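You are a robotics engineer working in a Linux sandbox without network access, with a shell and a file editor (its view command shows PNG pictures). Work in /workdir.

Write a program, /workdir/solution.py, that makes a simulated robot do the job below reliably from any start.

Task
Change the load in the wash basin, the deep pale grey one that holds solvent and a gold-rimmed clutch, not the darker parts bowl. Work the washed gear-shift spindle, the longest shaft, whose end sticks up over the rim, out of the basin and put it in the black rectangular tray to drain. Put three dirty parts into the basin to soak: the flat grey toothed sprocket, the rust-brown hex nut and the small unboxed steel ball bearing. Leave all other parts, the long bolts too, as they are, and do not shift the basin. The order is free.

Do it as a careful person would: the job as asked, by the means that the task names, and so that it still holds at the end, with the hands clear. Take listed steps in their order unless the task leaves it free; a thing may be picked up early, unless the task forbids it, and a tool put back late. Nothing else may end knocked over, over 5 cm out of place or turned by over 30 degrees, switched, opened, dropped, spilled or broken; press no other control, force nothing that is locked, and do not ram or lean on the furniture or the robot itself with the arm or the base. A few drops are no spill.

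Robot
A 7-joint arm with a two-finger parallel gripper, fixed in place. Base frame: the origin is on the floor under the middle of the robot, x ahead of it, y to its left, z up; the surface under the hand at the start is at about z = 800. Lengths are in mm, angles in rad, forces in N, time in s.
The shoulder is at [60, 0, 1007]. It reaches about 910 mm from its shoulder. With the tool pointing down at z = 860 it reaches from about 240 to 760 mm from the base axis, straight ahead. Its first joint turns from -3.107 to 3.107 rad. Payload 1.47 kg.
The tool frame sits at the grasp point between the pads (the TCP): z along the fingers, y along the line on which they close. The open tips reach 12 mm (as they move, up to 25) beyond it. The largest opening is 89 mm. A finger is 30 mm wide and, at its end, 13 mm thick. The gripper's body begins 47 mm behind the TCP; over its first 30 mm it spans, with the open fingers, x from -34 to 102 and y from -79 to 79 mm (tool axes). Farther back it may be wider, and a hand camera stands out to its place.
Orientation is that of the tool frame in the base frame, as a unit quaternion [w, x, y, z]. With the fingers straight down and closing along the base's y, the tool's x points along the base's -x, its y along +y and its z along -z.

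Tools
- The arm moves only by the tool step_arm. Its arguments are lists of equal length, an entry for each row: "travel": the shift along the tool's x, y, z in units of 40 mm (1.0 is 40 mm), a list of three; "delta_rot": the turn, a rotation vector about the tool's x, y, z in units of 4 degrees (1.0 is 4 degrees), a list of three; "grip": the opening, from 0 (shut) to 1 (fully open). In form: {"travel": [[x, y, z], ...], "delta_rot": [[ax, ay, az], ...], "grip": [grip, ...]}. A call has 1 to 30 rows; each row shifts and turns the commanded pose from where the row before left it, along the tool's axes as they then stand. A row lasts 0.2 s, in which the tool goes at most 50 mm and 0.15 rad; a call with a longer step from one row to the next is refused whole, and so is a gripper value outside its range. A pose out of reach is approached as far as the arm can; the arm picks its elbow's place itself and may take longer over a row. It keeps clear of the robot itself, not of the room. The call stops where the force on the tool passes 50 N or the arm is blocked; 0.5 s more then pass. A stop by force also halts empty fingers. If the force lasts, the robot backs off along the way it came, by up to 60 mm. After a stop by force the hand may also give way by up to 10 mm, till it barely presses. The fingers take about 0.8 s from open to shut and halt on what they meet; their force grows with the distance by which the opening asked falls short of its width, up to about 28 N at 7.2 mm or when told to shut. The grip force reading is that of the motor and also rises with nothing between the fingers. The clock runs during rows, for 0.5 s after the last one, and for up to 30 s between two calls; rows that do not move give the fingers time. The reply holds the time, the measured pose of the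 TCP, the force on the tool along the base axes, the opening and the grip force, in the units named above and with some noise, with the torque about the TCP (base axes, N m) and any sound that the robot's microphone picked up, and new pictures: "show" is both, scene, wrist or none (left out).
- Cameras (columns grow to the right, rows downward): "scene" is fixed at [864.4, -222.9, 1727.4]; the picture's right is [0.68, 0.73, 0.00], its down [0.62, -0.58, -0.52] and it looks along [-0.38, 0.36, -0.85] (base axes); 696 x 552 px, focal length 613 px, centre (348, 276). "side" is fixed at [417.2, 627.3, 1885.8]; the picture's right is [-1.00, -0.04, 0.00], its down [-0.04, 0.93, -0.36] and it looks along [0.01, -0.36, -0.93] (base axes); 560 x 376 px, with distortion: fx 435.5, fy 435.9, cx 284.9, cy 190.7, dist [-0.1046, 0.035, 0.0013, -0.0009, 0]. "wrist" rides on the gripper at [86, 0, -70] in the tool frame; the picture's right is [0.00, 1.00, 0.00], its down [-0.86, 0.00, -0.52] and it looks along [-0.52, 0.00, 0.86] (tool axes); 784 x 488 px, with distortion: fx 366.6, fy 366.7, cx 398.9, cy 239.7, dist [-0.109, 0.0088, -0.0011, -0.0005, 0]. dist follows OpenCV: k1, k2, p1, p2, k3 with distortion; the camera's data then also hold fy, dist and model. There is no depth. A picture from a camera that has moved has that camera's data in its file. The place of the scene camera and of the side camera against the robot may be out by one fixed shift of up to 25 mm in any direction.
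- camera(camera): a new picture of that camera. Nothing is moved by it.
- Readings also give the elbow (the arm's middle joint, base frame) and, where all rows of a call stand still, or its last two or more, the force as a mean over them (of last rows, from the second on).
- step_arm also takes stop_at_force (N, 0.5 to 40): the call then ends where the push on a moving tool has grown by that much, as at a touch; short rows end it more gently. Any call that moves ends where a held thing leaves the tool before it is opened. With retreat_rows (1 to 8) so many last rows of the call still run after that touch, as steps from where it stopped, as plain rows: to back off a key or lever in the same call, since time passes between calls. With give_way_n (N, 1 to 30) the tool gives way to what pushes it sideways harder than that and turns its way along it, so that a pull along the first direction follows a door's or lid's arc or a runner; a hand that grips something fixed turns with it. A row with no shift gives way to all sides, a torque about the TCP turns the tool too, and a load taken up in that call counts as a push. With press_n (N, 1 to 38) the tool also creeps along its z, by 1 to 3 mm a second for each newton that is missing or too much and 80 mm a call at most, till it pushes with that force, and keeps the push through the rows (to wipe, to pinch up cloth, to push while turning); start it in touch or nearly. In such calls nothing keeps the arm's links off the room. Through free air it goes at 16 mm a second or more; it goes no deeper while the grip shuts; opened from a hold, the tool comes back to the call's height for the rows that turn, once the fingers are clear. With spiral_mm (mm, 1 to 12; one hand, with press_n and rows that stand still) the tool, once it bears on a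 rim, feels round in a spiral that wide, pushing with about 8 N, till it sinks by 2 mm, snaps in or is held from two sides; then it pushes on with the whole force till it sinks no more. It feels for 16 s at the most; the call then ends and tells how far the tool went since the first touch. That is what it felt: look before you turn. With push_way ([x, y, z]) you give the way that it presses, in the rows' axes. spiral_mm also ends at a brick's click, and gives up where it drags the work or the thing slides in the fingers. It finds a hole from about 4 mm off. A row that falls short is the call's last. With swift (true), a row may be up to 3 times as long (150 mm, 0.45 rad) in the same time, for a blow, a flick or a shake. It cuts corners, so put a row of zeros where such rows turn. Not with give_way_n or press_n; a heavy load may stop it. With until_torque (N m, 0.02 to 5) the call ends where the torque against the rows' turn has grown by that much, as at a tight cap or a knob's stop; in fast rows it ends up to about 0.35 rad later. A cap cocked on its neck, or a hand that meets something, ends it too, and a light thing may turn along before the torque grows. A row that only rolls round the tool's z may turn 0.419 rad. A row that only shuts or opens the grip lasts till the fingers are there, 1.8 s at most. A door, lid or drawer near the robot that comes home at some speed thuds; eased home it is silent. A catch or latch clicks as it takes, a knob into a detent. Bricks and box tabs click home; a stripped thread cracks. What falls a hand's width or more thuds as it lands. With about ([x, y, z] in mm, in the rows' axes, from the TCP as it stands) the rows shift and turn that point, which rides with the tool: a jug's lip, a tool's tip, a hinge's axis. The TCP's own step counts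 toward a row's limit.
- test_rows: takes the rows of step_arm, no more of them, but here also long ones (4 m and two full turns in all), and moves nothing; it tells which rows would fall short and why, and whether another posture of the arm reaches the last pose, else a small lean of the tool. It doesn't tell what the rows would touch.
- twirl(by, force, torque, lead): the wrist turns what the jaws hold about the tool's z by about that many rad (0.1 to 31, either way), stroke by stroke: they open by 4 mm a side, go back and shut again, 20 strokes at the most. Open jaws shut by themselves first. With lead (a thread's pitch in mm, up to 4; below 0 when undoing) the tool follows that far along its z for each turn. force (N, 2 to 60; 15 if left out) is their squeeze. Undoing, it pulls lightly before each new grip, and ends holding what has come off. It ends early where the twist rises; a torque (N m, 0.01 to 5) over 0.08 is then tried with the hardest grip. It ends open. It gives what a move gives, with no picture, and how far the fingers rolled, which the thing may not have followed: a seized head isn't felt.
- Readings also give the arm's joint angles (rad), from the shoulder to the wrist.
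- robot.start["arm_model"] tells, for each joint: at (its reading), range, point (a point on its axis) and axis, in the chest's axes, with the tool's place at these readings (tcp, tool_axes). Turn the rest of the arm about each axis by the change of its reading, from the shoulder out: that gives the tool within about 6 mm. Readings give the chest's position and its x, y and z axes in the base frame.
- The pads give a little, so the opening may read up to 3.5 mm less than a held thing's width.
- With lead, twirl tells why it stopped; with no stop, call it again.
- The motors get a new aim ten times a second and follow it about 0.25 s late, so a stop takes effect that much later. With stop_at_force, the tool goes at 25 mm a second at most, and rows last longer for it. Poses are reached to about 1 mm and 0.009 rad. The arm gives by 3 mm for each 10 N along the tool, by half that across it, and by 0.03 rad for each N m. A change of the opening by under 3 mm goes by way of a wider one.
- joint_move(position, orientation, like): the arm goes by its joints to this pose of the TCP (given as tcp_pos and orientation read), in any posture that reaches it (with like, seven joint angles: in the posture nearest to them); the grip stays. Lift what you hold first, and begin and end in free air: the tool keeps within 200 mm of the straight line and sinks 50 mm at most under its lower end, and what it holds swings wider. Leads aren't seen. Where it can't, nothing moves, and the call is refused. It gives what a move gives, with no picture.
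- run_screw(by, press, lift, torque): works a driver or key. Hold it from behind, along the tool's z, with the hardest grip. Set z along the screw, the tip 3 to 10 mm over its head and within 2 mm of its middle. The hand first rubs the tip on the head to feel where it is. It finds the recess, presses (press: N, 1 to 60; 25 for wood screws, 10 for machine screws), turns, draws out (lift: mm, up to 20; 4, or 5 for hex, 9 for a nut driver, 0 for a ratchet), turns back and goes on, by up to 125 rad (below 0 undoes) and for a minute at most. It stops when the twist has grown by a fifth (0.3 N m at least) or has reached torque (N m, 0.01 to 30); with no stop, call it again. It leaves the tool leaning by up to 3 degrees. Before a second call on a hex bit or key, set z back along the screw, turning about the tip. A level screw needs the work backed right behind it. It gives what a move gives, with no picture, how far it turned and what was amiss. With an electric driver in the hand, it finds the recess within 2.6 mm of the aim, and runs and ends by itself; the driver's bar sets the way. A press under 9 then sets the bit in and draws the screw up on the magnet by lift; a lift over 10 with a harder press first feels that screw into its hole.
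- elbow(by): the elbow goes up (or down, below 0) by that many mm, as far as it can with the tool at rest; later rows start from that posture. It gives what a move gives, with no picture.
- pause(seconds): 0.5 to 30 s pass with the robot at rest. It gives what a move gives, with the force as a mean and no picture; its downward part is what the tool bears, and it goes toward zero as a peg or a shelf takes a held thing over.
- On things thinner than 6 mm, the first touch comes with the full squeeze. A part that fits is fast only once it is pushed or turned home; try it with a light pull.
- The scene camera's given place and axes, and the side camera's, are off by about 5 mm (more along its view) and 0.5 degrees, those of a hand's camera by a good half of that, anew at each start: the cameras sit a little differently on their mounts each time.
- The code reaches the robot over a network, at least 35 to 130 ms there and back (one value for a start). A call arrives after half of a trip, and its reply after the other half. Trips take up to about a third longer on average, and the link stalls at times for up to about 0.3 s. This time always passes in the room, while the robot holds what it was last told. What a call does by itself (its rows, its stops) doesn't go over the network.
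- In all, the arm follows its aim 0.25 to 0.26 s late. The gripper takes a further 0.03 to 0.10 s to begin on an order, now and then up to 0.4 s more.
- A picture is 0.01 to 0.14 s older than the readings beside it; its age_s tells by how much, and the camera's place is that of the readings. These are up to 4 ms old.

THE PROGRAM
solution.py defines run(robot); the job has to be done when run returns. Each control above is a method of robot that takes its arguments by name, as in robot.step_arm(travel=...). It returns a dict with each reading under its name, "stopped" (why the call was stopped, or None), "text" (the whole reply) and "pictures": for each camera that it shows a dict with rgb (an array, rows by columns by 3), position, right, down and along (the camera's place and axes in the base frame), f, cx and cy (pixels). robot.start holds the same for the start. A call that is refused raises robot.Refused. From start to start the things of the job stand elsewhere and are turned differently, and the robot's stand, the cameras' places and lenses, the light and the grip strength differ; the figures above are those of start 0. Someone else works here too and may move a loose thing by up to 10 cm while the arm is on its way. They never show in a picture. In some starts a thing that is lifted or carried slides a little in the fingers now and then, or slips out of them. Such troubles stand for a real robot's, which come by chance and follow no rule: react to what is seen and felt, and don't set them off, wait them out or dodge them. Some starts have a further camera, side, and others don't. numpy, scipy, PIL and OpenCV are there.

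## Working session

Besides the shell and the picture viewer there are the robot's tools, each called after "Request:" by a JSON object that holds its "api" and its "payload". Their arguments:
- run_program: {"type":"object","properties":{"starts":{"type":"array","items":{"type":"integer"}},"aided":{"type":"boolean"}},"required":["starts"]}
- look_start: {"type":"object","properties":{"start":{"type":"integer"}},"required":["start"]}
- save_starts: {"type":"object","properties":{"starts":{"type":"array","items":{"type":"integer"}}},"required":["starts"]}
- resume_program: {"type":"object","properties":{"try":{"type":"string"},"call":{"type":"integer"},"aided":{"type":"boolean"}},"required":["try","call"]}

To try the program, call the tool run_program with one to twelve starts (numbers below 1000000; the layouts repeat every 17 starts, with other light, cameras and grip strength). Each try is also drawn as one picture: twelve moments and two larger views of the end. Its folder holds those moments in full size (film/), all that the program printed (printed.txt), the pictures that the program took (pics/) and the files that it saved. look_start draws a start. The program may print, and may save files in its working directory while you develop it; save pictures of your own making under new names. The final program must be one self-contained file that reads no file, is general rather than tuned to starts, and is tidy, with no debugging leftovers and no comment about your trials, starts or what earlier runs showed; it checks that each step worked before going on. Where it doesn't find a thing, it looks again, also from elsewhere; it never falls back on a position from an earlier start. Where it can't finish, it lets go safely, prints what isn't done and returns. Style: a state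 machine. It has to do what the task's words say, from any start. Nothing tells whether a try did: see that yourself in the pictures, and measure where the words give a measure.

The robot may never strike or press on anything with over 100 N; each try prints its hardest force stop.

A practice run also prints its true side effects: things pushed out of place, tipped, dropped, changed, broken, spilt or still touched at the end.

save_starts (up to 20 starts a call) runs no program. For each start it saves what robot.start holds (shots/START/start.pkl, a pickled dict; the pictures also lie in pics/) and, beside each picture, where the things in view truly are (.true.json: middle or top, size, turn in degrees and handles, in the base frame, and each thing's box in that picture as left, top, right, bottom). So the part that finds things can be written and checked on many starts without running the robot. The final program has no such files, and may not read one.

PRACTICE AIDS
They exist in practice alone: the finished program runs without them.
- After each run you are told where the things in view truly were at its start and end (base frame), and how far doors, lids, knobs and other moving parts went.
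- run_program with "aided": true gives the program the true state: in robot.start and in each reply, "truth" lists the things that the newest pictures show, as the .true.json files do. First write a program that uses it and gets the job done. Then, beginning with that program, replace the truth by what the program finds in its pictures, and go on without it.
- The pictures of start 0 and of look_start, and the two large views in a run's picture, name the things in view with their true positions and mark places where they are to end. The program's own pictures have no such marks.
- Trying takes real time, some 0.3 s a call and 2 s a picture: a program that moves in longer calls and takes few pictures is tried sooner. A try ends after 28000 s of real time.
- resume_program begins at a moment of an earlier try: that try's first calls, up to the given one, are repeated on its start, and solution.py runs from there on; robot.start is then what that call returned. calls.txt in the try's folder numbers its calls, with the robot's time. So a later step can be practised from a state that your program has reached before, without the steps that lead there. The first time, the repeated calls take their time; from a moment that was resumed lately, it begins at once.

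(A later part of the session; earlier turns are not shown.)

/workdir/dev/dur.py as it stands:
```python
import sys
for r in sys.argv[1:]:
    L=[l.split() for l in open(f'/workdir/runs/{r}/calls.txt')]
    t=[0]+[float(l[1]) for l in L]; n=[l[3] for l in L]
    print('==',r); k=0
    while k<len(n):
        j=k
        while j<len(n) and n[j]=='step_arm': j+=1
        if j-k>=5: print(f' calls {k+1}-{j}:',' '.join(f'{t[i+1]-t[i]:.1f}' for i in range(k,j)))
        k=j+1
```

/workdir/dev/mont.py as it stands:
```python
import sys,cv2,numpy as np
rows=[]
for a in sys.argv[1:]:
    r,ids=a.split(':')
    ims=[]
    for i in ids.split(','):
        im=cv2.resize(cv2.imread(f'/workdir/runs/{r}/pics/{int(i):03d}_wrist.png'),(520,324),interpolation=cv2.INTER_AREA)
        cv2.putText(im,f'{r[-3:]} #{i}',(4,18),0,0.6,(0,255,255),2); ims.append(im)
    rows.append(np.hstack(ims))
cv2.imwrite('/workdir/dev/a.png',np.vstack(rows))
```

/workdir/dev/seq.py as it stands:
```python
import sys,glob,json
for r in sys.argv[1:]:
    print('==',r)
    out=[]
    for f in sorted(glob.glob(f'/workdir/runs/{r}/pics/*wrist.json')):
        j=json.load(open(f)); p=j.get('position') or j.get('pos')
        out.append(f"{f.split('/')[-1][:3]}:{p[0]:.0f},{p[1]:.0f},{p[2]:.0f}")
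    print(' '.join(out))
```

Request:
{"api": "run_program", "payload": {"starts": [300,301,302,303,304,305,306,307,308,309,310,317]}}

```text
start 300: the program ran to its end; ended at 465 s after 213 calls; force stops 0; side effects: none; picture: runs/033_start300/film.png
truly, at the start (base frame, mm): gear-shift spindle middle [892.0, 205.0, 847.0], turned 50.0 degrees; drain tray middle [542.0, 350.0, 833.0], turned 180.0 degrees; front sprocket middle [501.0, 304.0, 812.0], turned -178.0 degrees; wash basin middle [854.0, 206.0, 846.0], turned 90.0 degrees; rusty nut middle [494.0, 220.0, 814.0], turned -178.0 degrees; worn ball bearing middle [355.0, 5.0, 804.0], turned 167.0 degrees; long flange bolt middle [467.0, 384.0, 811.0], turned -110.0 degrees; long flange bolt middle [552.0, 296.0, 816.0], turned -51.0 degrees; rubber mallet middle [310.0, 370.0, 829.0], turned 94.0 degrees; sprocket cover middle [518.0, 51.0, 825.0], turned 90.0 degrees; long flange bolt middle [483.0, 462.0, 812.0], turned -92.0 degrees; worn ball bearing inner race middle [355.0, 5.0, 804.0], turned to 0.0 degrees (shut 0.0, open 360.0); long flange bolt middle [612.0, 397.0, 820.0], turned -156.0 degrees
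truly, at the end (base frame, mm): gear-shift spindle middle [547.0, 339.0, 818.0], turned 118.0 degrees; drain tray middle [543.0, 351.0, 833.0], turned 180.0 degrees; front sprocket middle [826.0, 158.0, 808.0], turned -153.0 degrees; wash basin middle [854.0, 206.0, 846.0], turned 90.0 degrees; rusty nut middle [904.0, 222.0, 810.0], turned 76.0 degrees; worn ball bearing middle [785.0, 185.0, 808.0], turned -173.0 degrees; sprocket cover middle [518.0, 51.0, 825.0], turned 90.0 degrees; clutch cover middle [560.0, -202.0, 842.0], turned 90.0 degrees; flat screwdriver middle [275.0, -150.0, 815.0], turned 92.0 degrees; kick-start lever middle [697.0, 51.0, 815.0], turned 90.0 degrees
truly, parts that move: worn ball bearing inner race turns from 0 (shut) to 360 (open) degrees: 0 at the start, 0 to 0 on the way, 0 at the end; kick-start lever boss turns from 0 (shut) to -95 (open) degrees: -0 at the start, -0 to -0 on the way, -0 at the end; bearing box lid turns from 0 (shut) to 150 (open) degrees: -0 at the start, -0 to -0 on the way, -0 at the end; degreaser bottle trigger turns from 0 (shut) to 20 (open) degrees: -0 at the start, -0 to -0 on the way, -0 at the end; caliper slider slides from 0 (shut) to 150 (open) mm: -0 at the start, -0 to -0 on the way, -0 at the end; bearing box lid turns from 0 (shut) to 150 (open) degrees: -0 at the start, -0 to -0 on the way, -0 at the end; bearing box lid turns from 0 (shut) to 150 (open) degrees: -0 at the start, -0 to -0 on the way, -0 at the end

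start 301: the program ran to its end; ended at 438 s after 194 calls; force stops 0; side effects: none; picture: runs/033_start301/film.png
truly, at the start (base frame, mm): gear-shift spindle middle [842.0, 205.0, 847.0], turned 50.0 degrees; drain tray middle [513.0, 516.0, 829.0], turned 177.0 degrees; front sprocket middle [469.0, 472.0, 811.0], turned 180.0 degrees; wash basin middle [804.0, 206.0, 846.0], turned 90.0 degrees; rusty nut middle [458.0, 388.0, 814.0], turned 180.0 degrees; worn ball bearing middle [285.0, -45.0, 804.0], turned -144.0 degrees; sprocket cover middle [468.0, 51.0, 825.0], turned 90.0 degrees; worn ball bearing inner race middle [285.0, -45.0, 804.0], turned to 0.0 degrees (shut 0.0, open 360.0)
truly, at the end (base frame, mm): gear-shift spindle middle [550.0, 549.0, 813.0], turned 108.0 degrees; drain tray middle [513.0, 516.0, 829.0], turned 177.0 degrees; front sprocket middle [780.0, 166.0, 809.0], turned -108.0 degrees; wash basin middle [804.0, 206.0, 846.0], turned 90.0 degrees; rusty nut middle [855.0, 227.0, 810.0], turned 83.0 degrees; worn ball bearing middle [736.0, 182.0, 808.0], turned -109.0 degrees; sprocket cover middle [468.0, 51.0, 825.0], turned 90.0 degrees; clutch cover middle [510.0, -202.0, 842.0], turned 90.0 degrees; flat screwdriver middle [225.0, -150.0, 815.0], turned 92.0 degrees; kick-start lever middle [646.0, 51.0, 815.0], turned 90.0 degrees; kick-start lever boss middle [633.0, 164.0, 811.0], turned to -0.0 degrees (shut 0.0, open -95.0)
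truly, parts that move: worn ball bearing inner race turns from 0 (shut) to 360 (open) degrees: 0 at the start, 0 to 0 on the way, 0 at the end; kick-start lever boss turns from 0 (shut) to -95 (open) degrees: -0 at the start, -0 to -0 on the way, -0 at the end; degreaser bottle trigger turns from 0 (shut) to 20 (open) degrees: -0 at the start, -0 to -0 on the way, -0 at the end; caliper slider slides from 0 (shut) to 150 (open) mm: 0.1 at the start, 0.1 to 0.1 on the way, 0.1 at the end; tester contact finger turns from 0 (shut) to 110 (open) degrees: 110 at the start, 110 to 110 on the way, 110 at the end; bearing box lid turns from 0 (shut) to 150 (open) degrees: -0 at the start, -0 to -0 on the way, -0 at the end; bearing box lid turns from 0 (shut) to 150 (open) degrees: -0 at the start, -0 to -0 on the way, -0 at the end; bearing box lid turns from 0 (shut) to 150 (open) degrees: -0 at the start, -0 to -0 on the way, -0 at the end

start 302: the program ran to its end; ended at 464 s after 217 calls; force stops 0; side effects: none; picture: runs/033_start302/film.png
truly, at the start (base frame, mm): gear-shift spindle middle [842.0, 155.0, 847.0], turned 50.0 degrees; drain tray middle [492.0, 300.0, 833.0], turned 180.0 degrees; front sprocket middle [451.0, 254.0, 812.0], turned -178.0 degrees; wash basin middle [804.0, 156.0, 846.0], turned 90.0 degrees; rusty nut middle [444.0, 170.0, 814.0], turned -178.0 degrees; worn ball bearing middle [237.0, 86.0, 804.0], turned 113.0 degrees; clutch cover middle [510.0, -252.0, 842.0], turned 90.0 degrees; sprocket cover middle [468.0, 1.0, 825.0], turned 90.0 degrees; flat screwdriver middle [225.0, -200.0, 815.0], turned 92.0 degrees; worn ball bearing inner race middle [237.0, 86.0, 804.0], turned to 0.0 degrees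 (shut 0.0, open 360.0); oil-filter rotor cover middle [695.0, -307.0, 875.0], turned 93.0 degrees; kick-start lever middle [647.0, 1.0, 815.0], turned 90.0 degrees; oil pump middle [708.0, -229.0, 822.0], turned 40.0 degrees
truly, at the end (base frame, mm): gear-shift spindle middle [525.0, 332.0, 817.0], turned 115.0 degrees; drain tray middle [493.0, 301.0, 833.0], turned 180.0 degrees; front sprocket middle [777.0, 119.0, 809.0], turned -111.0 degrees; wash basin middle [804.0, 156.0, 846.0], turned 90.0 degrees; rusty nut middle [791.0, 80.0, 810.0], turned 154.0 degrees; worn ball bearing middle [852.0, 176.0, 808.0], turned 95.0 degrees; sprocket cover middle [468.0, 1.0, 825.0], turned 90.0 degrees; clutch cover middle [510.0, -252.0, 842.0], turned 90.0 degrees; long flange bolt middle [502.0, 247.0, 818.0], turned -51.0 degrees; kick-start lever boss middle [634.0, 114.0, 811.0], turned to -0.0 degrees (shut 0.0, open -95.0); kick-start lever middle [647.0, 1.0, 815.0], turned 90.0 degrees; flat screwdriver middle [225.0, -200.0, 815.0], turned 92.0 degrees
truly, parts that move: worn ball bearing inner race turns from 0 (shut) to 360 (open) degrees: 0 at the start, 0 to 1.6 on the way, 1.6 at the end; kick-start lever boss turns from 0 (shut) to -95 (open) degrees: -0 at the start, -0 to -0 on the way, -0 at the end; caliper slider slides from 0 (shut) to 150 (open) mm: -0 at the start, -0 to -0 on the way, -0 at the end; degreaser bottle trigger turns from 0 (shut) to 20 (open) degrees: -0 at the start, -0 to -0 on the way, -0 at the end; bearing box lid turns from 0 (shut) to 150 (open) degrees: -0 at the start, -0 to -0 on the way, -0 at the end; bearing box lid turns from 0 (shut) to 150 (open) degrees: -0 at the start, -0 to -0 on the way, -0 at the end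; bearing box lid turns from 0 (shut) to 150 (open) degrees: -0 at the start, -0 to -0 on the way, -0 at the end

start 303: the program ran to its end; ended at 481 s after 217 calls; force stops 0; side effects: none; picture: runs/033_start303/film.png
truly, at the start (base frame, mm): gear-shift spindle middle [842.0, 155.0, 847.0], turned 50.0 degrees; drain tray middle [492.0, 300.0, 833.0], turned 180.0 degrees; front sprocket middle [451.0, 253.0, 812.0], turned -178.0 degrees; wash basin middle [804.0, 155.0, 846.0], turned 90.0 degrees; rusty nut middle [445.0, 169.0, 814.0], turned -178.0 degrees; worn ball bearing middle [234.0, 74.0, 804.0], turned 27.0 degrees; sprocket cover middle [468.0, 0.0, 825.0], turned 90.0 degrees; clutch cover middle [510.0, -252.0, 842.0], turned 90.0 degrees; worn ball bearing inner race middle [234.0, 74.0, 804.0], turned to 0.0 degrees (shut 0.0, open 360.0); kick-start lever middle [647.0, 1.0, 815.0], turned 90.0 degrees; flat screwdriver middle [225.0, -200.0, 815.0], turned 92.0 degrees; kick-start lever boss middle [634.0, 114.0, 811.0], turned to -0.0 degrees (shut 0.0, open -95.0); long flange bolt middle [502.0, 246.0, 816.0], turned -51.0 degrees
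truly, at the end (base frame, mm): gear-shift spindle middle [530.0, 327.0, 817.0], turned 112.0 degrees; drain tray middle [493.0, 300.0, 833.0], turned 180.0 degrees; front sprocket middle [783.0, 116.0, 809.0], turned -99.0 degrees; wash basin middle [804.0, 155.0, 846.0], turned 90.0 degrees; rusty nut middle [857.0, 179.0, 810.0], turned 56.0 degrees; worn ball bearing middle [736.0, 133.0, 808.0], turned 34.0 degrees; sprocket cover middle [468.0, 0.0, 825.0], turned 90.0 degrees; clutch cover middle [510.0, -252.0, 842.0], turned 90.0 degrees; long flange bolt middle [502.0, 246.0, 818.0], turned -51.0 degrees; kick-start lever boss middle [634.0, 114.0, 811.0], turned to 0.0 degrees (shut 0.0, open -95.0); kick-start lever middle [647.0, 1.0, 815.0], turned 90.0 degrees; flat screwdriver middle [225.0, -200.0, 815.0], turned 92.0 degrees
truly, parts that move: worn ball bearing inner race turns from 0 (shut) to 360 (open) degrees: 0 at the start, 0 to 0 on the way, 0 at the end; kick-start lever boss turns from 0 (shut) to -95 (open) degrees: -0 at the start, -0 to -0 on the way, 0 at the end; caliper slider slides from 0 (shut) to 150 (open) mm: -0 at the start, -0 to -0 on the way, -0 at the end; degreaser bottle trigger turns from 0 (shut) to 20 (open) degrees: -0 at the start, -0 to -0 on the way, -0 at the end; bearing box lid turns from 0 (shut) to 150 (open) degrees: -0 at the start, -0 to -0 on the way, -0 at the end; bearing box lid turns from 0 (shut) to 150 (open) degrees: -0 at the start, -0 to -0 on the way, -0 at the end; bearing box lid turns from 0 (shut) to 150 (open) degrees: -0 at the start, -0 to -0 on the way, -0 at the end

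start 304: the program ran to its end; ended at 423 s after 192 calls; force stops 0; side effects: none; picture: runs/033_start304/film.png
truly, at the start (base frame, mm): gear-shift spindle middle [842.0, 205.0, 847.0], turned 50.0 degrees; drain tray middle [492.0, 350.0, 833.0], turned 180.0 degrees; front sprocket middle [451.0, 304.0, 812.0], turned -178.0 degrees; wash basin middle [804.0, 206.0, 846.0], turned 90.0 degrees; rusty nut middle [444.0, 220.0, 814.0], turned -178.0 degrees; worn ball bearing middle [248.0, 118.0, 804.0], turned -17.0 degrees; clutch cover middle [510.0, -202.0, 842.0], turned 90.0 degrees; sprocket cover middle [468.0, 51.0, 825.0], turned 90.0 degrees; flat screwdriver middle [225.0, -150.0, 815.0], turned 92.0 degrees; kick-start lever middle [647.0, 51.0, 815.0], turned 90.0 degrees; oil-filter rotor cover middle [695.0, -257.0, 875.0], turned 93.0 degrees; worn ball bearing inner race middle [248.0, 118.0, 804.0], turned to 0.0 degrees (shut 0.0, open 360.0); oil pump middle [708.0, -179.0, 822.0], turned 40.0 degrees; kick-start lever boss middle [634.0, 164.0, 811.0], turned to -0.0 degrees (shut 0.0, open -95.0)
truly, at the end (base frame, mm): gear-shift spindle middle [527.0, 379.0, 817.0], turned 112.0 degrees; drain tray middle [493.0, 351.0, 833.0], turned 180.0 degrees; front sprocket middle [781.0, 163.0, 809.0], turned -106.0 degrees; wash basin middle [804.0, 206.0, 846.0], turned 90.0 degrees; rusty nut middle [858.0, 227.0, 810.0], turned 57.0 degrees; worn ball bearing middle [736.0, 181.0, 808.0], turned -38.0 degrees; sprocket cover middle [468.0, 51.0, 825.0], turned 90.0 degrees; clutch cover middle [510.0, -202.0, 842.0], turned 90.0 degrees; flat screwdriver middle [225.0, -150.0, 815.0], turned 92.0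 degrees; kick-start lever middle [647.0, 51.0, 815.0], turned 90.0 degrees; kick-start lever boss middle [634.0, 164.0, 811.0], turned to -0.0 degrees (shut 0.0, open -95.0); long flange bolt middle [502.0, 297.0, 818.0], turned -51.0 degrees
truly, parts that move: worn ball bearing inner race turns from 0 (shut) to 360 (open) degrees: 0 at the start, 0 to 0 on the way, 0 at the end; kick-start lever boss turns from 0 (shut) to -95 (open) degrees: -0 at the start, -0 to -0 on the way, -0 at the end; degreaser bottle trigger turns from 0 (shut) to 20 (open) degrees: -0 at the start, -0 to -0 on the way, -0 at the end; caliper slider slides from 0 (shut) to 150 (open) mm: -0 at the start, -0 to -0 on the way, -0 at the end; bearing box lid turns from 0 (shut) to 150 (open) degrees: -0 at the start, -0 to -0 on the way, -0 at the end; bearing box lid turns from 0 (shut) to 150 (open) degrees: -0 at the start, -0 to -0 on the way, -0 at the end; bearing box lid turns from 0 (shut) to 150 (open) degrees: -0 at the start, -0 to -0 on the way, -0 at the end

start 305: the program ran to its end; ended at 484 s after 232 calls; force stops 0; side effects: none; picture: runs/033_start305/film.png
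truly, at the start (base frame, mm): gear-shift spindle middle [842.0, 205.0, 847.0], turned 50.0 degrees; drain tray middle [492.0, 350.0, 833.0], turned 180.0 degrees; front sprocket middle [451.0, 304.0, 812.0], turned -178.0 degrees; wash basin middle [804.0, 206.0, 846.0], turned 90.0 degrees; rusty nut middle [444.0, 220.0, 814.0], turned -178.0 degrees; worn ball bearing middle [235.0, 76.0, 804.0], turned -41.0 degrees; sprocket cover middle [468.0, 51.0, 825.0], turned 90.0 degrees; clutch cover middle [510.0, -202.0, 842.0], turned 90.0 degrees; flat screwdriver middle [225.0, -150.0, 815.0], turned 92.0 degrees; worn ball bearing inner race middle [235.0, 76.0, 804.0], turned to 0.0 degrees (shut 0.0, open 360.0); kick-start lever middle [647.0, 51.0, 815.0], turned 90.0 degrees
truly, at the end (base frame, mm): gear-shift spindle middle [527.0, 379.0, 817.0], turned 114.0 degrees; drain tray middle [493.0, 351.0, 833.0], turned 180.0 degrees; front sprocket middle [781.0, 167.0, 809.0], turned -100.0 degrees; wash basin middle [804.0, 206.0, 846.0], turned 90.0 degrees; rusty nut middle [864.0, 230.0, 810.0], turned 177.0 degrees; worn ball bearing middle [735.0, 188.0, 808.0], turned -30.0 degrees; sprocket cover middle [468.0, 51.0, 825.0], turned 90.0 degrees; clutch cover middle [510.0, -202.0, 842.0], turned 90.0 degrees; flat screwdriver middle [225.0, -150.0, 815.0], turned 92.0 degrees; kick-start lever middle [647.0, 51.0, 815.0], turned 90.0 degrees; kick-start lever boss middle [634.0, 164.0, 811.0], turned to -0.0 degrees (shut 0.0, open -95.0); long flange bolt middle [502.0, 297.0, 818.0], turned -51.0 degrees
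truly, parts that move: worn ball bearing inner race turns from 0 (shut) to 360 (open) degrees: 0 at the start, 0 to 0 on the way, 0 at the end; kick-start lever boss turns from 0 (shut) to -95 (open) degrees: -0 at the start, -0 to -0 on the way, -0 at the end; degreaser bottle trigger turns from 0 (shut) to 20 (open) degrees: -0 at the start, -0 to -0 on the way, -0 at the end; caliper slider slides from 0 (shut) to 150 (open) mm: -0 at the start, -0 to -0 on the way, -0 at the end; bearing box lid turns from 0 (shut) to 150 (open) degrees: -0 at the start, -0 to -0 on the way, -0 at the end; bearing box lid turns from 0 (shut) to 150 (open) degrees: -0 at the start, -0 to -0 on the way, -0 at the end; bearing box lid turns from 0 (shut) to 150 (open) degrees: -0 at the start, -0 to -0 on the way, -0 at the end

start 306: the program ran to its end; ended at 416 s after 192 calls; force stops 0; side effects: none; picture: runs/033_start306/film.png
truly, at the start (base frame, mm): gear-shift spindle middle [842.0, 205.0, 847.0], turned 50.0 degrees; drain tray middle [492.0, 350.0, 833.0], turned 180.0 degrees; front sprocket middle [451.0, 303.0, 812.0], turned -178.0 degrees; wash basin middle [804.0, 205.0, 846.0], turned 90.0 degrees; rusty nut middle [445.0, 219.0, 814.0], turned -178.0 degrees; worn ball bearing middle [252.0, 98.0, 804.0], turned -90.0 degrees; rubber mallet middle [260.0, 370.0, 829.0], turned 94.0 degrees; long flange bolt middle [417.0, 384.0, 811.0], turned -110.0 degrees; long flange bolt middle [433.0, 461.0, 812.0], turned -92.0 degrees; caliper slider middle [361.0, 570.0, 803.0], slid to -0.0 (shut 0.0, open 150.0); long flange bolt middle [502.0, 296.0, 816.0], turned -51.0 degrees; long flange bolt middle [562.0, 397.0, 820.0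], turned -156.0 degrees; vernier caliper middle [370.0, 649.0, 803.0], turned 90.0 degrees; tester contact finger middle [431.0, 810.0, 973.0], turned to 110.0 degrees (shut 0.0, open 110.0)
truly, at the end (base frame, mm): gear-shift spindle middle [523.0, 377.0, 817.0], turned 115.0 degrees; drain tray middle [493.0, 350.0, 833.0], turned 180.0 degrees; front sprocket middle [772.0, 171.0, 809.0], turned -95.0 degrees; wash basin middle [804.0, 205.0, 846.0], turned 90.0 degrees; rusty nut middle [790.0, 130.0, 810.0], turned 155.0 degrees; worn ball bearing middle [856.0, 229.0, 813.0], turned -123.0 degrees; sprocket cover middle [468.0, 50.0, 825.0], turned 90.0 degrees; clutch cover middle [510.0, -202.0, 842.0], turned 90.0 degrees; flat screwdriver middle [225.0, -150.0, 815.0], turned 92.0 degrees; kick-start lever middle [647.0, 51.0, 815.0], turned 90.0 degrees; kick-start lever boss middle [634.0, 164.0, 811.0], turned to -0.0 degrees (shut 0.0, open -95.0); long flange bolt middle [503.0, 297.0, 818.0], turned -51.0 degrees
truly, parts that move: caliper slider slides from 0 (shut) to 150 (open) mm: -0 at the start, -0 to -0 on the way, -0 at the end; tester contact finger turns from 0 (shut) to 110 (open) degrees: 110 at the start, 110 to 110 on the way, 110 at the end; worn ball bearing inner race turns from 0 (shut) to 360 (open) degrees: 0 at the start, 0 to 0 on the way, 0 at the end; kick-start lever boss turns from 0 (shut) to -95 (open) degrees: -0 at the start, -0 to -0 on the way, -0 at the end; degreaser bottle trigger turns from 0 (shut) to 20 (open) degrees: -0 at the start, -0 to -0 on the way, -0 at the end; bearing box lid turns from 0 (shut) to 150 (open) degrees: -0 at the start, -0 to -0 on the way, -0 at the end; bearing box lid turns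 from 0 (shut) to 150 (open) degrees: -0 at the start, -0 to -0 on the way, -0 at the end; bearing box lid turns from 0 (shut) to 150 (open) degrees: -0 at the start, -0 to -0 on the way, -0 at the end

start 307: the program ran to its end; ended at 605 s after 275 calls; force stops 0; side effects: none; picture: runs/033_start307/film.png
truly, at the start (base frame, mm): gear-shift spindle middle [842.0, 155.0, 847.0], turned 50.0 degrees; drain tray middle [492.0, 300.0, 833.0], turned 180.0 degrees; front sprocket middle [451.0, 253.0, 812.0], turned -178.0 degrees; wash basin middle [804.0, 155.0, 846.0], turned 90.0 degrees; rusty nut middle [445.0, 169.0, 814.0], turned -178.0 degrees; worn ball bearing middle [316.0, 21.0, 804.0], turned -146.0 degrees; sprocket cover middle [468.0, 0.0, 825.0], turned 90.0 degrees; long flange bolt middle [502.0, 246.0, 816.0], turned -51.0 degrees; worn ball bearing inner race middle [316.0, 21.0, 804.0], turned to 0.0 degrees (shut 0.0, open 360.0); kick-start lever boss middle [634.0, 114.0, 811.0], turned to -0.0 degrees (shut 0.0, open -95.0); kick-start lever middle [647.0, 1.0, 815.0], turned 90.0 degrees
truly, at the end (base frame, mm): gear-shift spindle middle [528.0, 336.0, 817.0], turned 114.0 degrees; drain tray middle [493.0, 300.0, 833.0], turned 180.0 degrees; front sprocket middle [781.0, 116.0, 808.0], turned -109.0 degrees; wash basin middle [804.0, 155.0, 846.0], turned 90.0 degrees; rusty nut middle [855.0, 176.0, 810.0], turned 54.0 degrees; worn ball bearing middle [739.0, 137.0, 820.0], turned -157.0 degrees; sprocket cover middle [468.0, 0.0, 825.0], turned 90.0 degrees; clutch cover middle [510.0, -252.0, 842.0], turned 90.0 degrees; long flange bolt middle [502.0, 247.0, 818.0], turned -51.0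 degrees; kick-start lever boss middle [634.0, 114.0, 811.0], turned to 0.0 degrees (shut 0.0, open -95.0); kick-start lever middle [647.0, 1.0, 815.0], turned 90.0 degrees; flat screwdriver middle [225.0, -200.0, 815.0], turned 92.0 degrees
truly, parts that move: worn ball bearing inner race turns from 0 (shut) to 360 (open) degrees: 0 at the start, -0.2 to 0 on the way, -0.2 at the end; kick-start lever boss turns from 0 (shut) to -95 (open) degrees: -0 at the start, -0 to -0 on the way, 0 at the end; caliper slider slides from 0 (shut) to 150 (open) mm: -0 at the start, -0 to -0 on the way, -0 at the end; degreaser bottle trigger turns from 0 (shut) to 20 (open) degrees: -0 at the start, -0 to -0 on the way, -0 at the end; bearing box lid turns from 0 (shut) to 150 (open) degrees: -0 at the start, -0 to -0 on the way, -0 at the end; bearing box lid turns from 0 (shut) to 150 (open) degrees: -0 at the start, -0 to -0 on the way, -0 at the end; bearing box lid turns from 0 (shut) to 150 (open) degrees: -0 at the start, -0 to -0 on the way, -0 at the end

start 308: the program ran to its end; ended at 498 s after 232 calls; force stops 0; side effects: none; picture: runs/033_start308/film.png
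truly, at the start (base frame, mm): gear-shift spindle middle [842.0, 155.0, 847.0], turned 50.0 degrees; drain tray middle [492.0, 300.0, 833.0], turned 180.0 degrees; front sprocket middle [451.0, 253.0, 812.0], turned -178.0 degrees; wash basin middle [804.0, 155.0, 846.0], turned 90.0 degrees; rusty nut middle [445.0, 169.0, 814.0], turned -178.0 degrees; worn ball bearing middle [215.0, 104.0, 804.0], turned -10.0 degrees; rubber mallet middle [260.0, 320.0, 829.0], turned 94.0 degrees; long flange bolt middle [417.0, 334.0, 811.0], turned -110.0 degrees; long flange bolt middle [433.0, 411.0, 812.0], turned -92.0 degrees; long flange bolt middle [502.0, 246.0, 816.0], turned -51.0 degrees; long flange bolt middle [562.0, 347.0, 820.0], turned -156.0 degrees; caliper slider middle [361.0, 520.0, 803.0], slid to -0.0 (shut 0.0, open 150.0); worn ball bearing inner race middle [215.0, 104.0, 804.0], turned to 0.0 degrees (shut 0.0, open 360.0)
truly, at the end (base frame, mm): gear-shift spindle middle [524.0, 328.0, 817.0], turned 115.0 degrees; drain tray middle [493.0, 300.0, 833.0], turned 180.0 degrees; front sprocket middle [780.0, 115.0, 809.0], turned -107.0 degrees; wash basin middle [804.0, 155.0, 846.0], turned 90.0 degrees; rusty nut middle [732.0, 140.0, 810.0], turned -122.0 degrees; worn ball bearing middle [853.0, 176.0, 808.0], turned -9.0 degrees; sprocket cover middle [468.0, 0.0, 825.0], turned 90.0 degrees; clutch cover middle [510.0, -252.0, 842.0], turned 90.0 degrees; long flange bolt middle [503.0, 247.0, 818.0], turned -51.0 degrees; kick-start lever boss middle [634.0, 114.0, 811.0], turned to -0.0 degrees (shut 0.0, open -95.0); kick-start lever middle [647.0, 1.0, 815.0], turned 90.0 degrees; flat screwdriver middle [225.0, -200.0, 815.0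], turned 92.0 degrees
truly, parts that move: caliper slider slides from 0 (shut) to 150 (open) mm: -0 at the start, -0 to -0 on the way, -0 at the end; worn ball bearing inner race turns from 0 (shut) to 360 (open) degrees: 0 at the start, 0 to 0 on the way, 0 at the end; kick-start lever boss turns from 0 (shut) to -95 (open) degrees: -0 at the start, -0 to -0 on the way, -0 at the end; degreaser bottle trigger turns from 0 (shut) to 20 (open) degrees: -0 at the start, -0 to -0 on the way, -0 at the end; bearing box lid turns from 0 (shut) to 150 (open) degrees: -0 at the start, -0 to -0 on the way, -0 at the end; bearing box lid turns from 0 (shut) to 150 (open) degrees: -0 at the start, -0 to -0 on the way, -0 at the end; bearing box lid turns from 0 (shut) to 150 (open) degrees: -0 at the start, -0 to -0 on the way, -0 at the end

start 309: the program ran to its end; ended at 410 s after 193 calls; force stops 0; side effects: none; picture: runs/033_start309/film.png
truly, at the start (base frame, mm): gear-shift spindle middle [842.0, 205.0, 847.0], turned 50.0 degrees; drain tray middle [492.0, 350.0, 833.0], turned 180.0 degrees; front sprocket middle [451.0, 304.0, 812.0], turned -178.0 degrees; wash basin middle [804.0, 206.0, 846.0], turned 90.0 degrees; rusty nut middle [444.0, 220.0, 814.0], turned -178.0 degrees; worn ball bearing middle [221.0, 54.0, 804.0], turned 19.0 degrees; clutch cover middle [510.0, -202.0, 842.0], turned 90.0 degrees; sprocket cover middle [468.0, 51.0, 825.0], turned 90.0 degrees; flat screwdriver middle [225.0, -150.0, 815.0], turned 92.0 degrees
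truly, at the end (base frame, mm): gear-shift spindle middle [522.0, 379.0, 817.0], turned 115.0 degrees; drain tray middle [493.0, 351.0, 833.0], turned 180.0 degrees; front sprocket middle [780.0, 167.0, 808.0], turned -174.0 degrees; wash basin middle [804.0, 206.0, 846.0], turned 90.0 degrees; rusty nut middle [728.0, 191.0, 810.0], turned 96.0 degrees; worn ball bearing middle [854.0, 228.0, 808.0], turned -1.0 degrees; sprocket cover middle [468.0, 51.0, 825.0], turned 90.0 degrees; clutch cover middle [510.0, -202.0, 842.0], turned 90.0 degrees; flat screwdriver middle [225.0, -150.0, 815.0], turned 92.0 degrees; kick-start lever middle [647.0, 51.0, 815.0], turned 90.0 degrees; kick-start lever boss middle [634.0, 164.0, 811.0], turned to 0.0 degrees (shut 0.0, open -95.0); long flange bolt middle [502.0, 297.0, 818.0], turned -51.0 degrees
truly, parts that move: worn ball bearing inner race turns from 0 (shut) to 360 (open) degrees: 0 at the start, 0 to 0 on the way, 0 at the end; kick-start lever boss turns from 0 (shut) to -95 (open) degrees: -0 at the start, -0 to -0 on the way, 0 at the end; bearing box lid turns from 0 (shut) to 150 (open) degrees: -0 at the start, -0 to -0 on the way, -0 at the end; bearing box lid turns from 0 (shut) to 150 (open) degrees: -0 at the start, -0 to -0 on the way, -0 at the end; degreaser bottle trigger turns from 0 (shut) to 20 (open) degrees: -0 at the start, -0 to -0 on the way, -0 at the end; caliper slider slides from 0 (shut) to 150 (open) mm: -0 at the start, -0 to -0 on the way, -0 at the end; bearing box lid turns from 0 (shut) to 150 (open) degrees: -0 at the start, -0 to -0 on the way, -0 at the end

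start 310: the program ran to its end; ended at 410 s after 193 calls; force stops 0; side effects: none; picture: runs/033_start310/film.png
truly, at the start (base frame, mm): gear-shift spindle middle [842.0, 255.0, 847.0], turned 50.0 degrees; drain tray middle [492.0, 400.0, 833.0], turned 180.0 degrees; front sprocket middle [451.0, 354.0, 812.0], turned -178.0 degrees; wash basin middle [804.0, 256.0, 846.0], turned 90.0 degrees; rusty nut middle [444.0, 270.0, 814.0], turned -178.0 degrees; worn ball bearing middle [319.0, 193.0, 804.0], turned 78.0 degrees; long flange bolt middle [502.0, 346.0, 816.0], turned -51.0 degrees; sprocket cover middle [468.0, 101.0, 825.0], turned 90.0 degrees; kick-start lever boss middle [634.0, 214.0, 811.0], turned to -0.0 degrees (shut 0.0, open -95.0); worn ball bearing inner race middle [319.0, 193.0, 804.0], turned to 0.0 degrees (shut 0.0, open 360.0); long flange bolt middle [417.0, 434.0, 811.0], turned -110.0 degrees; long flange bolt middle [562.0, 447.0, 820.0], turned -156.0 degrees; clutch bolt middle [755.0, 275.0, 862.0], turned 136.0 degrees; clutch bolt middle [785.0, 278.0, 876.0], turned 136.0 degrees; clutch pack spring middle [759.0, 270.0, 853.0], turned 135.0 degrees; clutch bolt middle [758.0, 305.0, 848.0], turned 136.0 degrees
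truly, at the end (base frame, mm): gear-shift spindle middle [525.0, 429.0, 817.0], turned 113.0 degrees; drain tray middle [493.0, 401.0, 833.0], turned 180.0 degrees; front sprocket middle [778.0, 218.0, 809.0], turned -112.0 degrees; wash basin middle [804.0, 256.0, 846.0], turned 90.0 degrees; rusty nut middle [728.0, 243.0, 810.0], turned 75.0 degrees; worn ball bearing middle [849.0, 269.0, 808.0], turned 50.0 degrees; sprocket cover middle [468.0, 101.0, 825.0], turned 90.0 degrees; clutch cover middle [510.0, -152.0, 842.0], turned 90.0 degrees; flat screwdriver middle [225.0, -100.0, 815.0], turned 92.0 degrees; kick-start lever middle [646.0, 101.0, 815.0], turned 90.0 degrees; oil-filter rotor cover middle [695.0, -207.0, 875.0], turned 93.0 degrees; kick-start lever boss middle [634.0, 214.0, 811.0], turned to -0.0 degrees (shut 0.0, open -95.0)
truly, parts that move: kick-start lever boss turns from 0 (shut) to -95 (open) degrees: -0 at the start, -0 to -0 on the way, -0 at the end; worn ball bearing inner race turns from 0 (shut) to 360 (open) degrees: 0 at the start, -0.7 to 0 on the way, -0.7 at the end; degreaser bottle trigger turns from 0 (shut) to 20 (open) degrees: -0 at the start, -0 to -0 on the way, -0 at the end; caliper slider slides from 0 (shut) to 150 (open) mm: -0 at the start, -0 to -0 on the way, -0 at the end; bearing box lid turns from 0 (shut) to 150 (open) degrees: -0 at the start, -0 to -0 on the way, -0 at the end; bearing box lid turns from 0 (shut) to 150 (open) degrees: -0 at the start, -0 to -0 on the way, -0 at the end; bearing box lid turns from 0 (shut) to 150 (open) degrees: -0 at the start, -0 to -0 on the way, -0 at the end

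start 317: the program ran to its end; ended at 534 s after 264 calls; force stops 0; side effects: none; picture: runs/033_start317/film.png
truly, at the start (base frame, mm): gear-shift spindle middle [892.0, 205.0, 847.0], turned 50.0 degrees; drain tray middle [542.0, 350.0, 833.0], turned 180.0 degrees; front sprocket middle [501.0, 303.0, 812.0], turned -178.0 degrees; wash basin middle [854.0, 205.0, 846.0], turned 90.0 degrees; rusty nut middle [495.0, 219.0, 814.0], turned -178.0 degrees; worn ball bearing middle [355.0, 5.0, 804.0], turned 167.0 degrees; rubber mallet middle [310.0, 370.0, 829.0], turned 94.0 degrees; caliper slider middle [411.0, 570.0, 803.0], slid to -0.0 (shut 0.0, open 150.0); long flange bolt middle [467.0, 384.0, 811.0], turned -110.0 degrees; long flange bolt middle [483.0, 461.0, 812.0], turned -92.0 degrees; vernier caliper middle [420.0, 649.0, 803.0], turned 90.0 degrees
truly, at the end (base frame, mm): gear-shift spindle middle [579.0, 378.0, 817.0], turned 114.0 degrees; drain tray middle [543.0, 350.0, 833.0], turned 180.0 degrees; front sprocket middle [824.0, 157.0, 809.0], turned -128.0 degrees; wash basin middle [854.0, 205.0, 846.0], turned 90.0 degrees; rusty nut middle [864.0, 248.0, 810.0], turned -26.0 degrees; worn ball bearing middle [785.0, 183.0, 808.0], turned -174.0 degrees; sprocket cover middle [518.0, 50.0, 825.0], turned 90.0 degrees; clutch cover middle [560.0, -202.0, 842.0], turned 90.0 degrees; flat screwdriver middle [275.0, -150.0, 815.0], turned 92.0 degrees; kick-start lever middle [697.0, 51.0, 815.0], turned 90.0 degrees
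truly, parts that move: caliper slider slides from 0 (shut) to 150 (open) mm: -0 at the start, -0 to -0 on the way, -0 at the end; worn ball bearing inner race turns from 0 (shut) to 360 (open) degrees: 0 at the start, 0 to 0 on the way, 0 at the end; kick-start lever boss turns from 0 (shut) to -95 (open) degrees: -0 at the start, -0 to -0 on the way, -0 at the end; degreaser bottle trigger turns from 0 (shut) to 20 (open) degrees: -0 at the start, -0 to -0 on the way, -0 at the end; bearing box lid turns from 0 (shut) to 150 (open) degrees: -0 at the start, -0 to -0 on the way, -0 at the end; bearing box lid turns from 0 (shut) to 150 (open) degrees: -0 at the start, -0 to -0 on the way, -0 at the end; bearing box lid turns from 0 (shut) to 150 (open) degrees: -0 at the start, -0 to -0 on the way, -0 at the end
The hex nut was let go inside the basin; it shows neither there nor anywhere outside.
```

```bash
cd /workdir; cmp solution.py runs/033_start317/solution.py && echo same; python3 dev/dur.py 033_start300 033_start302 033_start303 033_start305 033_start307 033_start308; python3 dev/seq.py 033_start300 033_start302 033_start303 033_start305 033_start307 033_start308 | cut -c1-2000 | sed 's/^000.*\( 04[6-9]:\)/\1/'
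```

```text
same
== 033_start300
 calls 42-47: 4.3 1.2 0.7 6.0 2.2 3.4
 calls 63-67: 4.3 1.7 1.3 4.8 4.9
 calls 70-74: 5.9 1.4 1.1 1.8 4.4
 calls 111-117: 3.3 1.6 0.8 1.1 0.8 1.8 4.2
 calls 151-157: 3.3 2.0 0.8 1.0 0.8 1.7 5.0
 calls 191-197: 3.3 1.9 0.8 1.2 0.8 1.7 5.0
== 033_start302
 calls 42-46: 4.3 1.1 0.7 6.0 5.9
 calls 49-53: 5.8 1.1 1.0 1.7 3.6
 calls 90-96: 3.3 1.8 0.8 0.9 0.7 2.3 3.3
 calls 115-121: 3.2 1.6 0.8 1.1 0.8 1.7 4.2
 calls 155-161: 3.3 1.9 0.8 1.1 0.8 2.1 5.8
 calls 195-201: 3.2 2.4 0.8 0.9 0.7 1.8 4.2
== 033_start303
 calls 42-46: 4.4 1.4 0.8 6.5 5.6
 calls 49-53: 5.9 2.3 1.1 1.8 3.6
 calls 90-96: 3.3 2.0 0.8 1.2 0.8 2.6 3.5
 calls 115-121: 3.3 1.9 0.8 1.2 0.9 1.8 4.3
 calls 155-161: 3.3 2.0 0.9 1.2 0.8 2.3 4.3
 calls 195-201: 3.3 2.7 0.9 1.0 0.8 1.8 5.2
== 033_start305
 calls 42-46: 4.3 1.1 0.8 5.8 5.4
 calls 49-53: 5.9 1.8 1.1 2.0 3.5
 calls 90-96: 3.3 1.8 0.8 0.9 0.8 1.8 4.1
 calls 130-136: 3.2 2.0 0.8 1.1 0.8 2.2 5.0
 calls 170-176: 3.2 2.5 0.7 1.2 1.2 1.5 3.4
 calls 210-216: 3.2 2.5 0.7 1.2 0.8 1.7 5.1
== 033_start307
 calls 44-48: 4.4 1.1 0.8 6.2 5.8
 calls 51-55: 6.1 1.3 1.0 1.7 3.4
 calls 92-98: 3.3 2.0 0.8 1.1 0.8 1.8 4.2
 calls 132-138: 3.4 2.0 0.8 1.2 1.2 1.5 2.0
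 calls 154-161: 3.3 2.0 0.8 1.2 0.8 1.8 3.2 2.7
 calls 213-219: 3.3 1.6 0.8 1.2 0.7 1.8 3.4
 calls 253-259: 3.3 2.6 0.8 1.2 0.7 1.8 5.0
== 033_start308
 calls 42-46: 4.5 1.2 0.8 6.0 5.6
 calls 49-53: 6.2 1.9 1.0 1.9 3.6
 calls 90-96: 3.3 1.6 0.8 1.2 0.8 1.8 4.2
 calls 130-136: 3.3 2.1 0.8 1.2 0.8 2.3 5.8
 calls 170-176: 3.2 2.6 0.8 1.2 1.2 1.7 4.2
 calls 210-216: 3.3 2.1 0.8 1.2 0.8 1.8 3.4
== 033_start300
000:283,244,1223 005:365,-257,1228 009:459,0,1228 012:365,258,1228 016:664,322,1278 020:744,1,1278 023:663,-321,1279 027:456,376,1164 030:595,389,1164 034:538,264,1163 038:786,280,1098 041:795,184,1108 045:865,118,1098 050:832,272,1041 061:737,268,1168 064:753,124,1158 068:891,82,1168 071:851,233,1178 076:798,306,1030 085:508,441,1041 093:456,376,1164 097:594,390,1164 100:538,263,1163 104:788,278,1099 107:797,183,1108 110:866,118,1098 114:457,376,1164 117:595,390,1164 120:539,262,1164 123:531,390,1042 127:588,307,1041 132:559,354,968 142:839,198,1042 148:788,278,1098 152:798,182,1108 155:865,117,1099 159:455,376,1164 162:594,391,1163 165:539,263,1163 168:425,58,1037 171:427,-42,1037 176:440,8,962 185:841,207,1022 192:788,278,1098 195:797,182,1108 198:867,117,1099 202:456,376,1164 205:594,390,1163 208:538,263,1164 211:534,303,1048 214:580,214,1048 219:465,312,969 228:909,189,1042 235:788,278,1098 238:797,182,1108 241:866,118,1098
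== 033_start302
000:296,-155,1174 005:368,-259,1228 008:461,-2,1228 012:367,256,1229 016:666,321,1278 019:746,-1,1278 023:666,-322,1278 027:408,322,1163 030:546,333,1164 034:487,208,1164 038:742,228,1098 041:747,132,1108 045:812,64,1098 050:843,230,1052 060:408,421,1059 069:408,323,1163 072:547,333,1164 076:488,207,1163 080:743,228,1098 083:748,133,1109 086:813,65,1098 090:409,323,1163 093:547,333,1164 096:488,208,1163 100:484,332,1041 103:538,249,1042 108:518,214,969 118:408,323,1164 121:547,333,1163 124:487,208,1164 128:448,339,1042 131:532,286,1042 136:526,249,968 146:800,175,1020 152:744,229,1099 156:748,133,1109 159:814,65,1099 163:408,323,1163 166:546,334,1164 169:488,208,1164 172:282,159,1037 175:324,70,1037 180:322,117,958 190:891,141,1054 196:743,229,1098 199:748,133,1108 202:813,64,1099 206:408,322,1163 209:547,333,1163 212:488,208,1163 215:486,239,1054 218:525,148,1054 223:474,103,980 232:745,10,1014 239:744,227,1099 242:748,133,1108 245:813,64,1099
== 033_start303
 046:810,63,1099 051:842,235,1052 061:408,424,1055 070:406,322,1164 073:544,332,1164 076:485,206,1164 080:742,229,1099 083:746,134,1109 086:811,66,1098 090:406,322,1163 093:545,330,1164 096:485,206,1165 100:482,335,1043 103:536,250,1043 108:521,230,970 118:406,321,1164 121:544,332,1164 125:485,206,1164 128:445,340,1043 131:529,288,1043 136:526,253,970 146:800,175,1016 152:742,230,1099 156:746,134,1109 159:812,66,1099 163:406,321,1164 166:544,332,1164 169:485,206,1164 172:280,146,1038 175:319,53,1037 180:323,113,958 190:798,150,1035 196:742,230,1098 199:747,134,1109 202:812,66,1099 206:406,322,1164 209:545,332,1164 212:486,206,1164 215:484,241,1054 218:525,149,1055 223:410,264,972 232:898,98,1033 239:742,230,1099 242:747,134,1109 245:811,65,1099
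== 033_start305
000:304,-61,1222 005:368,-257,1228 009:462,-1,1228 012:368,257,1229 016:667,321,1279 020:747,-0,1278 023:667,-321,1278 027:404,370,1164 030:540,391,1164 034:493,263,1164 038:738,277,1099 041:750,182,1109 045:819,118,1099 050:828,301,1044 060:406,469,1058 069:403,370,1163 072:541,392,1164 076:492,262,1164 080:739,276,1098 083:750,180,1108 086:819,117,1099 090:405,370,1163 093:541,392,1164 096:492,261,1163 100:476,387,1042 103:538,309,1041 108:528,300,968 118:798,220,1023 125:740,275,1099 128:750,180,1108 131:820,117,1098 135:404,370,1164 138:541,392,1164 141:493,262,1164 144:284,150,1037 148:323,58,1037 153:327,116,958 163:800,202,1036 169:740,276,1099 172:751,180,1109 176:819,116,1099 180:404,370,1163 183:541,391,1164 186:492,261,1164 189:481,300,1053 192:532,213,1053 197:402,311,972 206:404,370,1164 210:540,392,1164 213:492,262,1164 216:445,307,1053 219:527,250,1053 223:404,370,1163 226:541,393,1163 229:492,261,1164 232:486,343,1052 235:507,245,1051 240:509,264,976 249:903,152,1015 256:739,276,1100 259:750,181,1108 262:820,116,1098
== 033_start307
 048:813,65,1098 053:841,235,1052 063:409,427,1058 072:406,323,1164 075:544,334,1164 079:486,208,1164 083:742,229,1099 086:747,133,1108 089:812,65,1099 093:406,324,1164 096:544,334,1163 099:484,209,1164 103:481,334,1044 106:536,250,1044 111:523,232,970 121:808,166,1022 128:742,230,1098 131:746,134,1108 134:812,65,1099 138:406,323,1164 141:544,335,1164 144:485,209,1164 147:382,75,1037 151:391,-25,1037 156:400,28,963 166:351,99,1037 169:400,13,1038 173:419,123,1037 176:404,24,1037 181:425,110,962 192:616,113,1037 195:584,18,1038 198:486,208,1163 202:419,123,1038 205:747,134,1108 208:741,229,1099 211:404,24,1037 215:406,323,1164 218:544,335,1164 221:486,208,1164 224:409,298,1047 227:477,225,1047 231:425,63,1047 234:338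,187,1048 237:348,332,1038 240:541,241,1037 245:550,197,927 254:810,155,1026 261:742,230,1099 264:746,133,1108 267:812,66,1099 270:406,324,1164 273:545,334,1164 277:486,208,1164 280:484,242,1054 283:524,151,1053 287:409,262,972 297:897,92,1032 303:741,230,1099 307:746,133,1109 310:812,65,1098
== 033_start308
000:249,317,1240 005:366,-258,1229 009:460,-1,1229 012:365,256,1229 016:664,322,1279 020:745,0,1279 023:665,-322,1279 027:407,320,1164 030:545,330,1164 034:485,205,1164 038:744,226,1099 041:748,130,1110 045:812,62,1099 050:842,234,1054 060:407,422,1057 069:407,320,1164 072:545,331,1163 076:486,205,1164 080:741,229,1099 083:747,133,1109 086:812,65,1099 090:406,321,1164 093:545,331,1164 096:485,205,1165 100:483,334,1042 103:537,249,1043 108:524,248,970 118:799,170,1022 125:742,229,1100 128:747,133,1109 131:812,64,1099 135:407,320,1164 138:545,330,1164 141:485,205,1164 144:250,181,1038 148:304,98,1037 153:317,111,954 163:900,121,1040 169:742,228,1099 173:747,133,1109 176:812,64,1098 180:407,320,1165 183:545,330,1164 186:485,205,1164 189:490,242,1054 192:529,151,1054 197:471,104,979 206:407,321,1164 210:545,330,1164 213:485,205,1164 216:453,255,1054 219:528,189,1054 223:406,320,1164 226:546,330,1164 229:486,204,1165 232:601,231,1056 235:596,131,1056 240:577,119,982 249:802,159,1033 256:742,228,1099 259:748,132,1109 262:812,65,1099
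```

View /workdir/runs/033_start307/film.png

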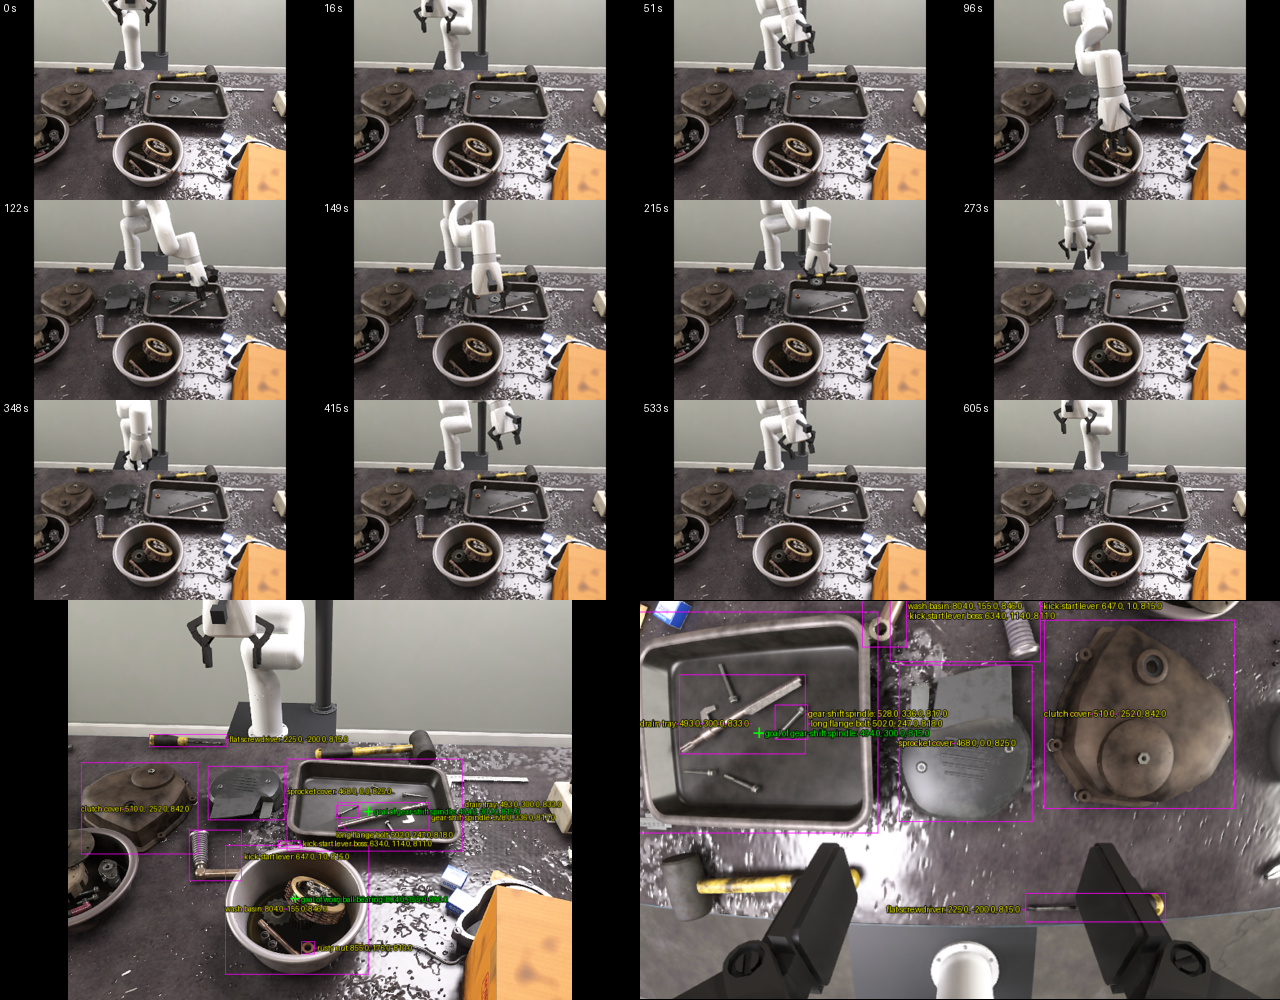

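```bash
cd /workdir; python3 dev/mont.py 033_start300:41,64,76 033_start305:186,197,213 033_start308:186,197,213 033_start307:156,169,245
```

```text
(no output)
```

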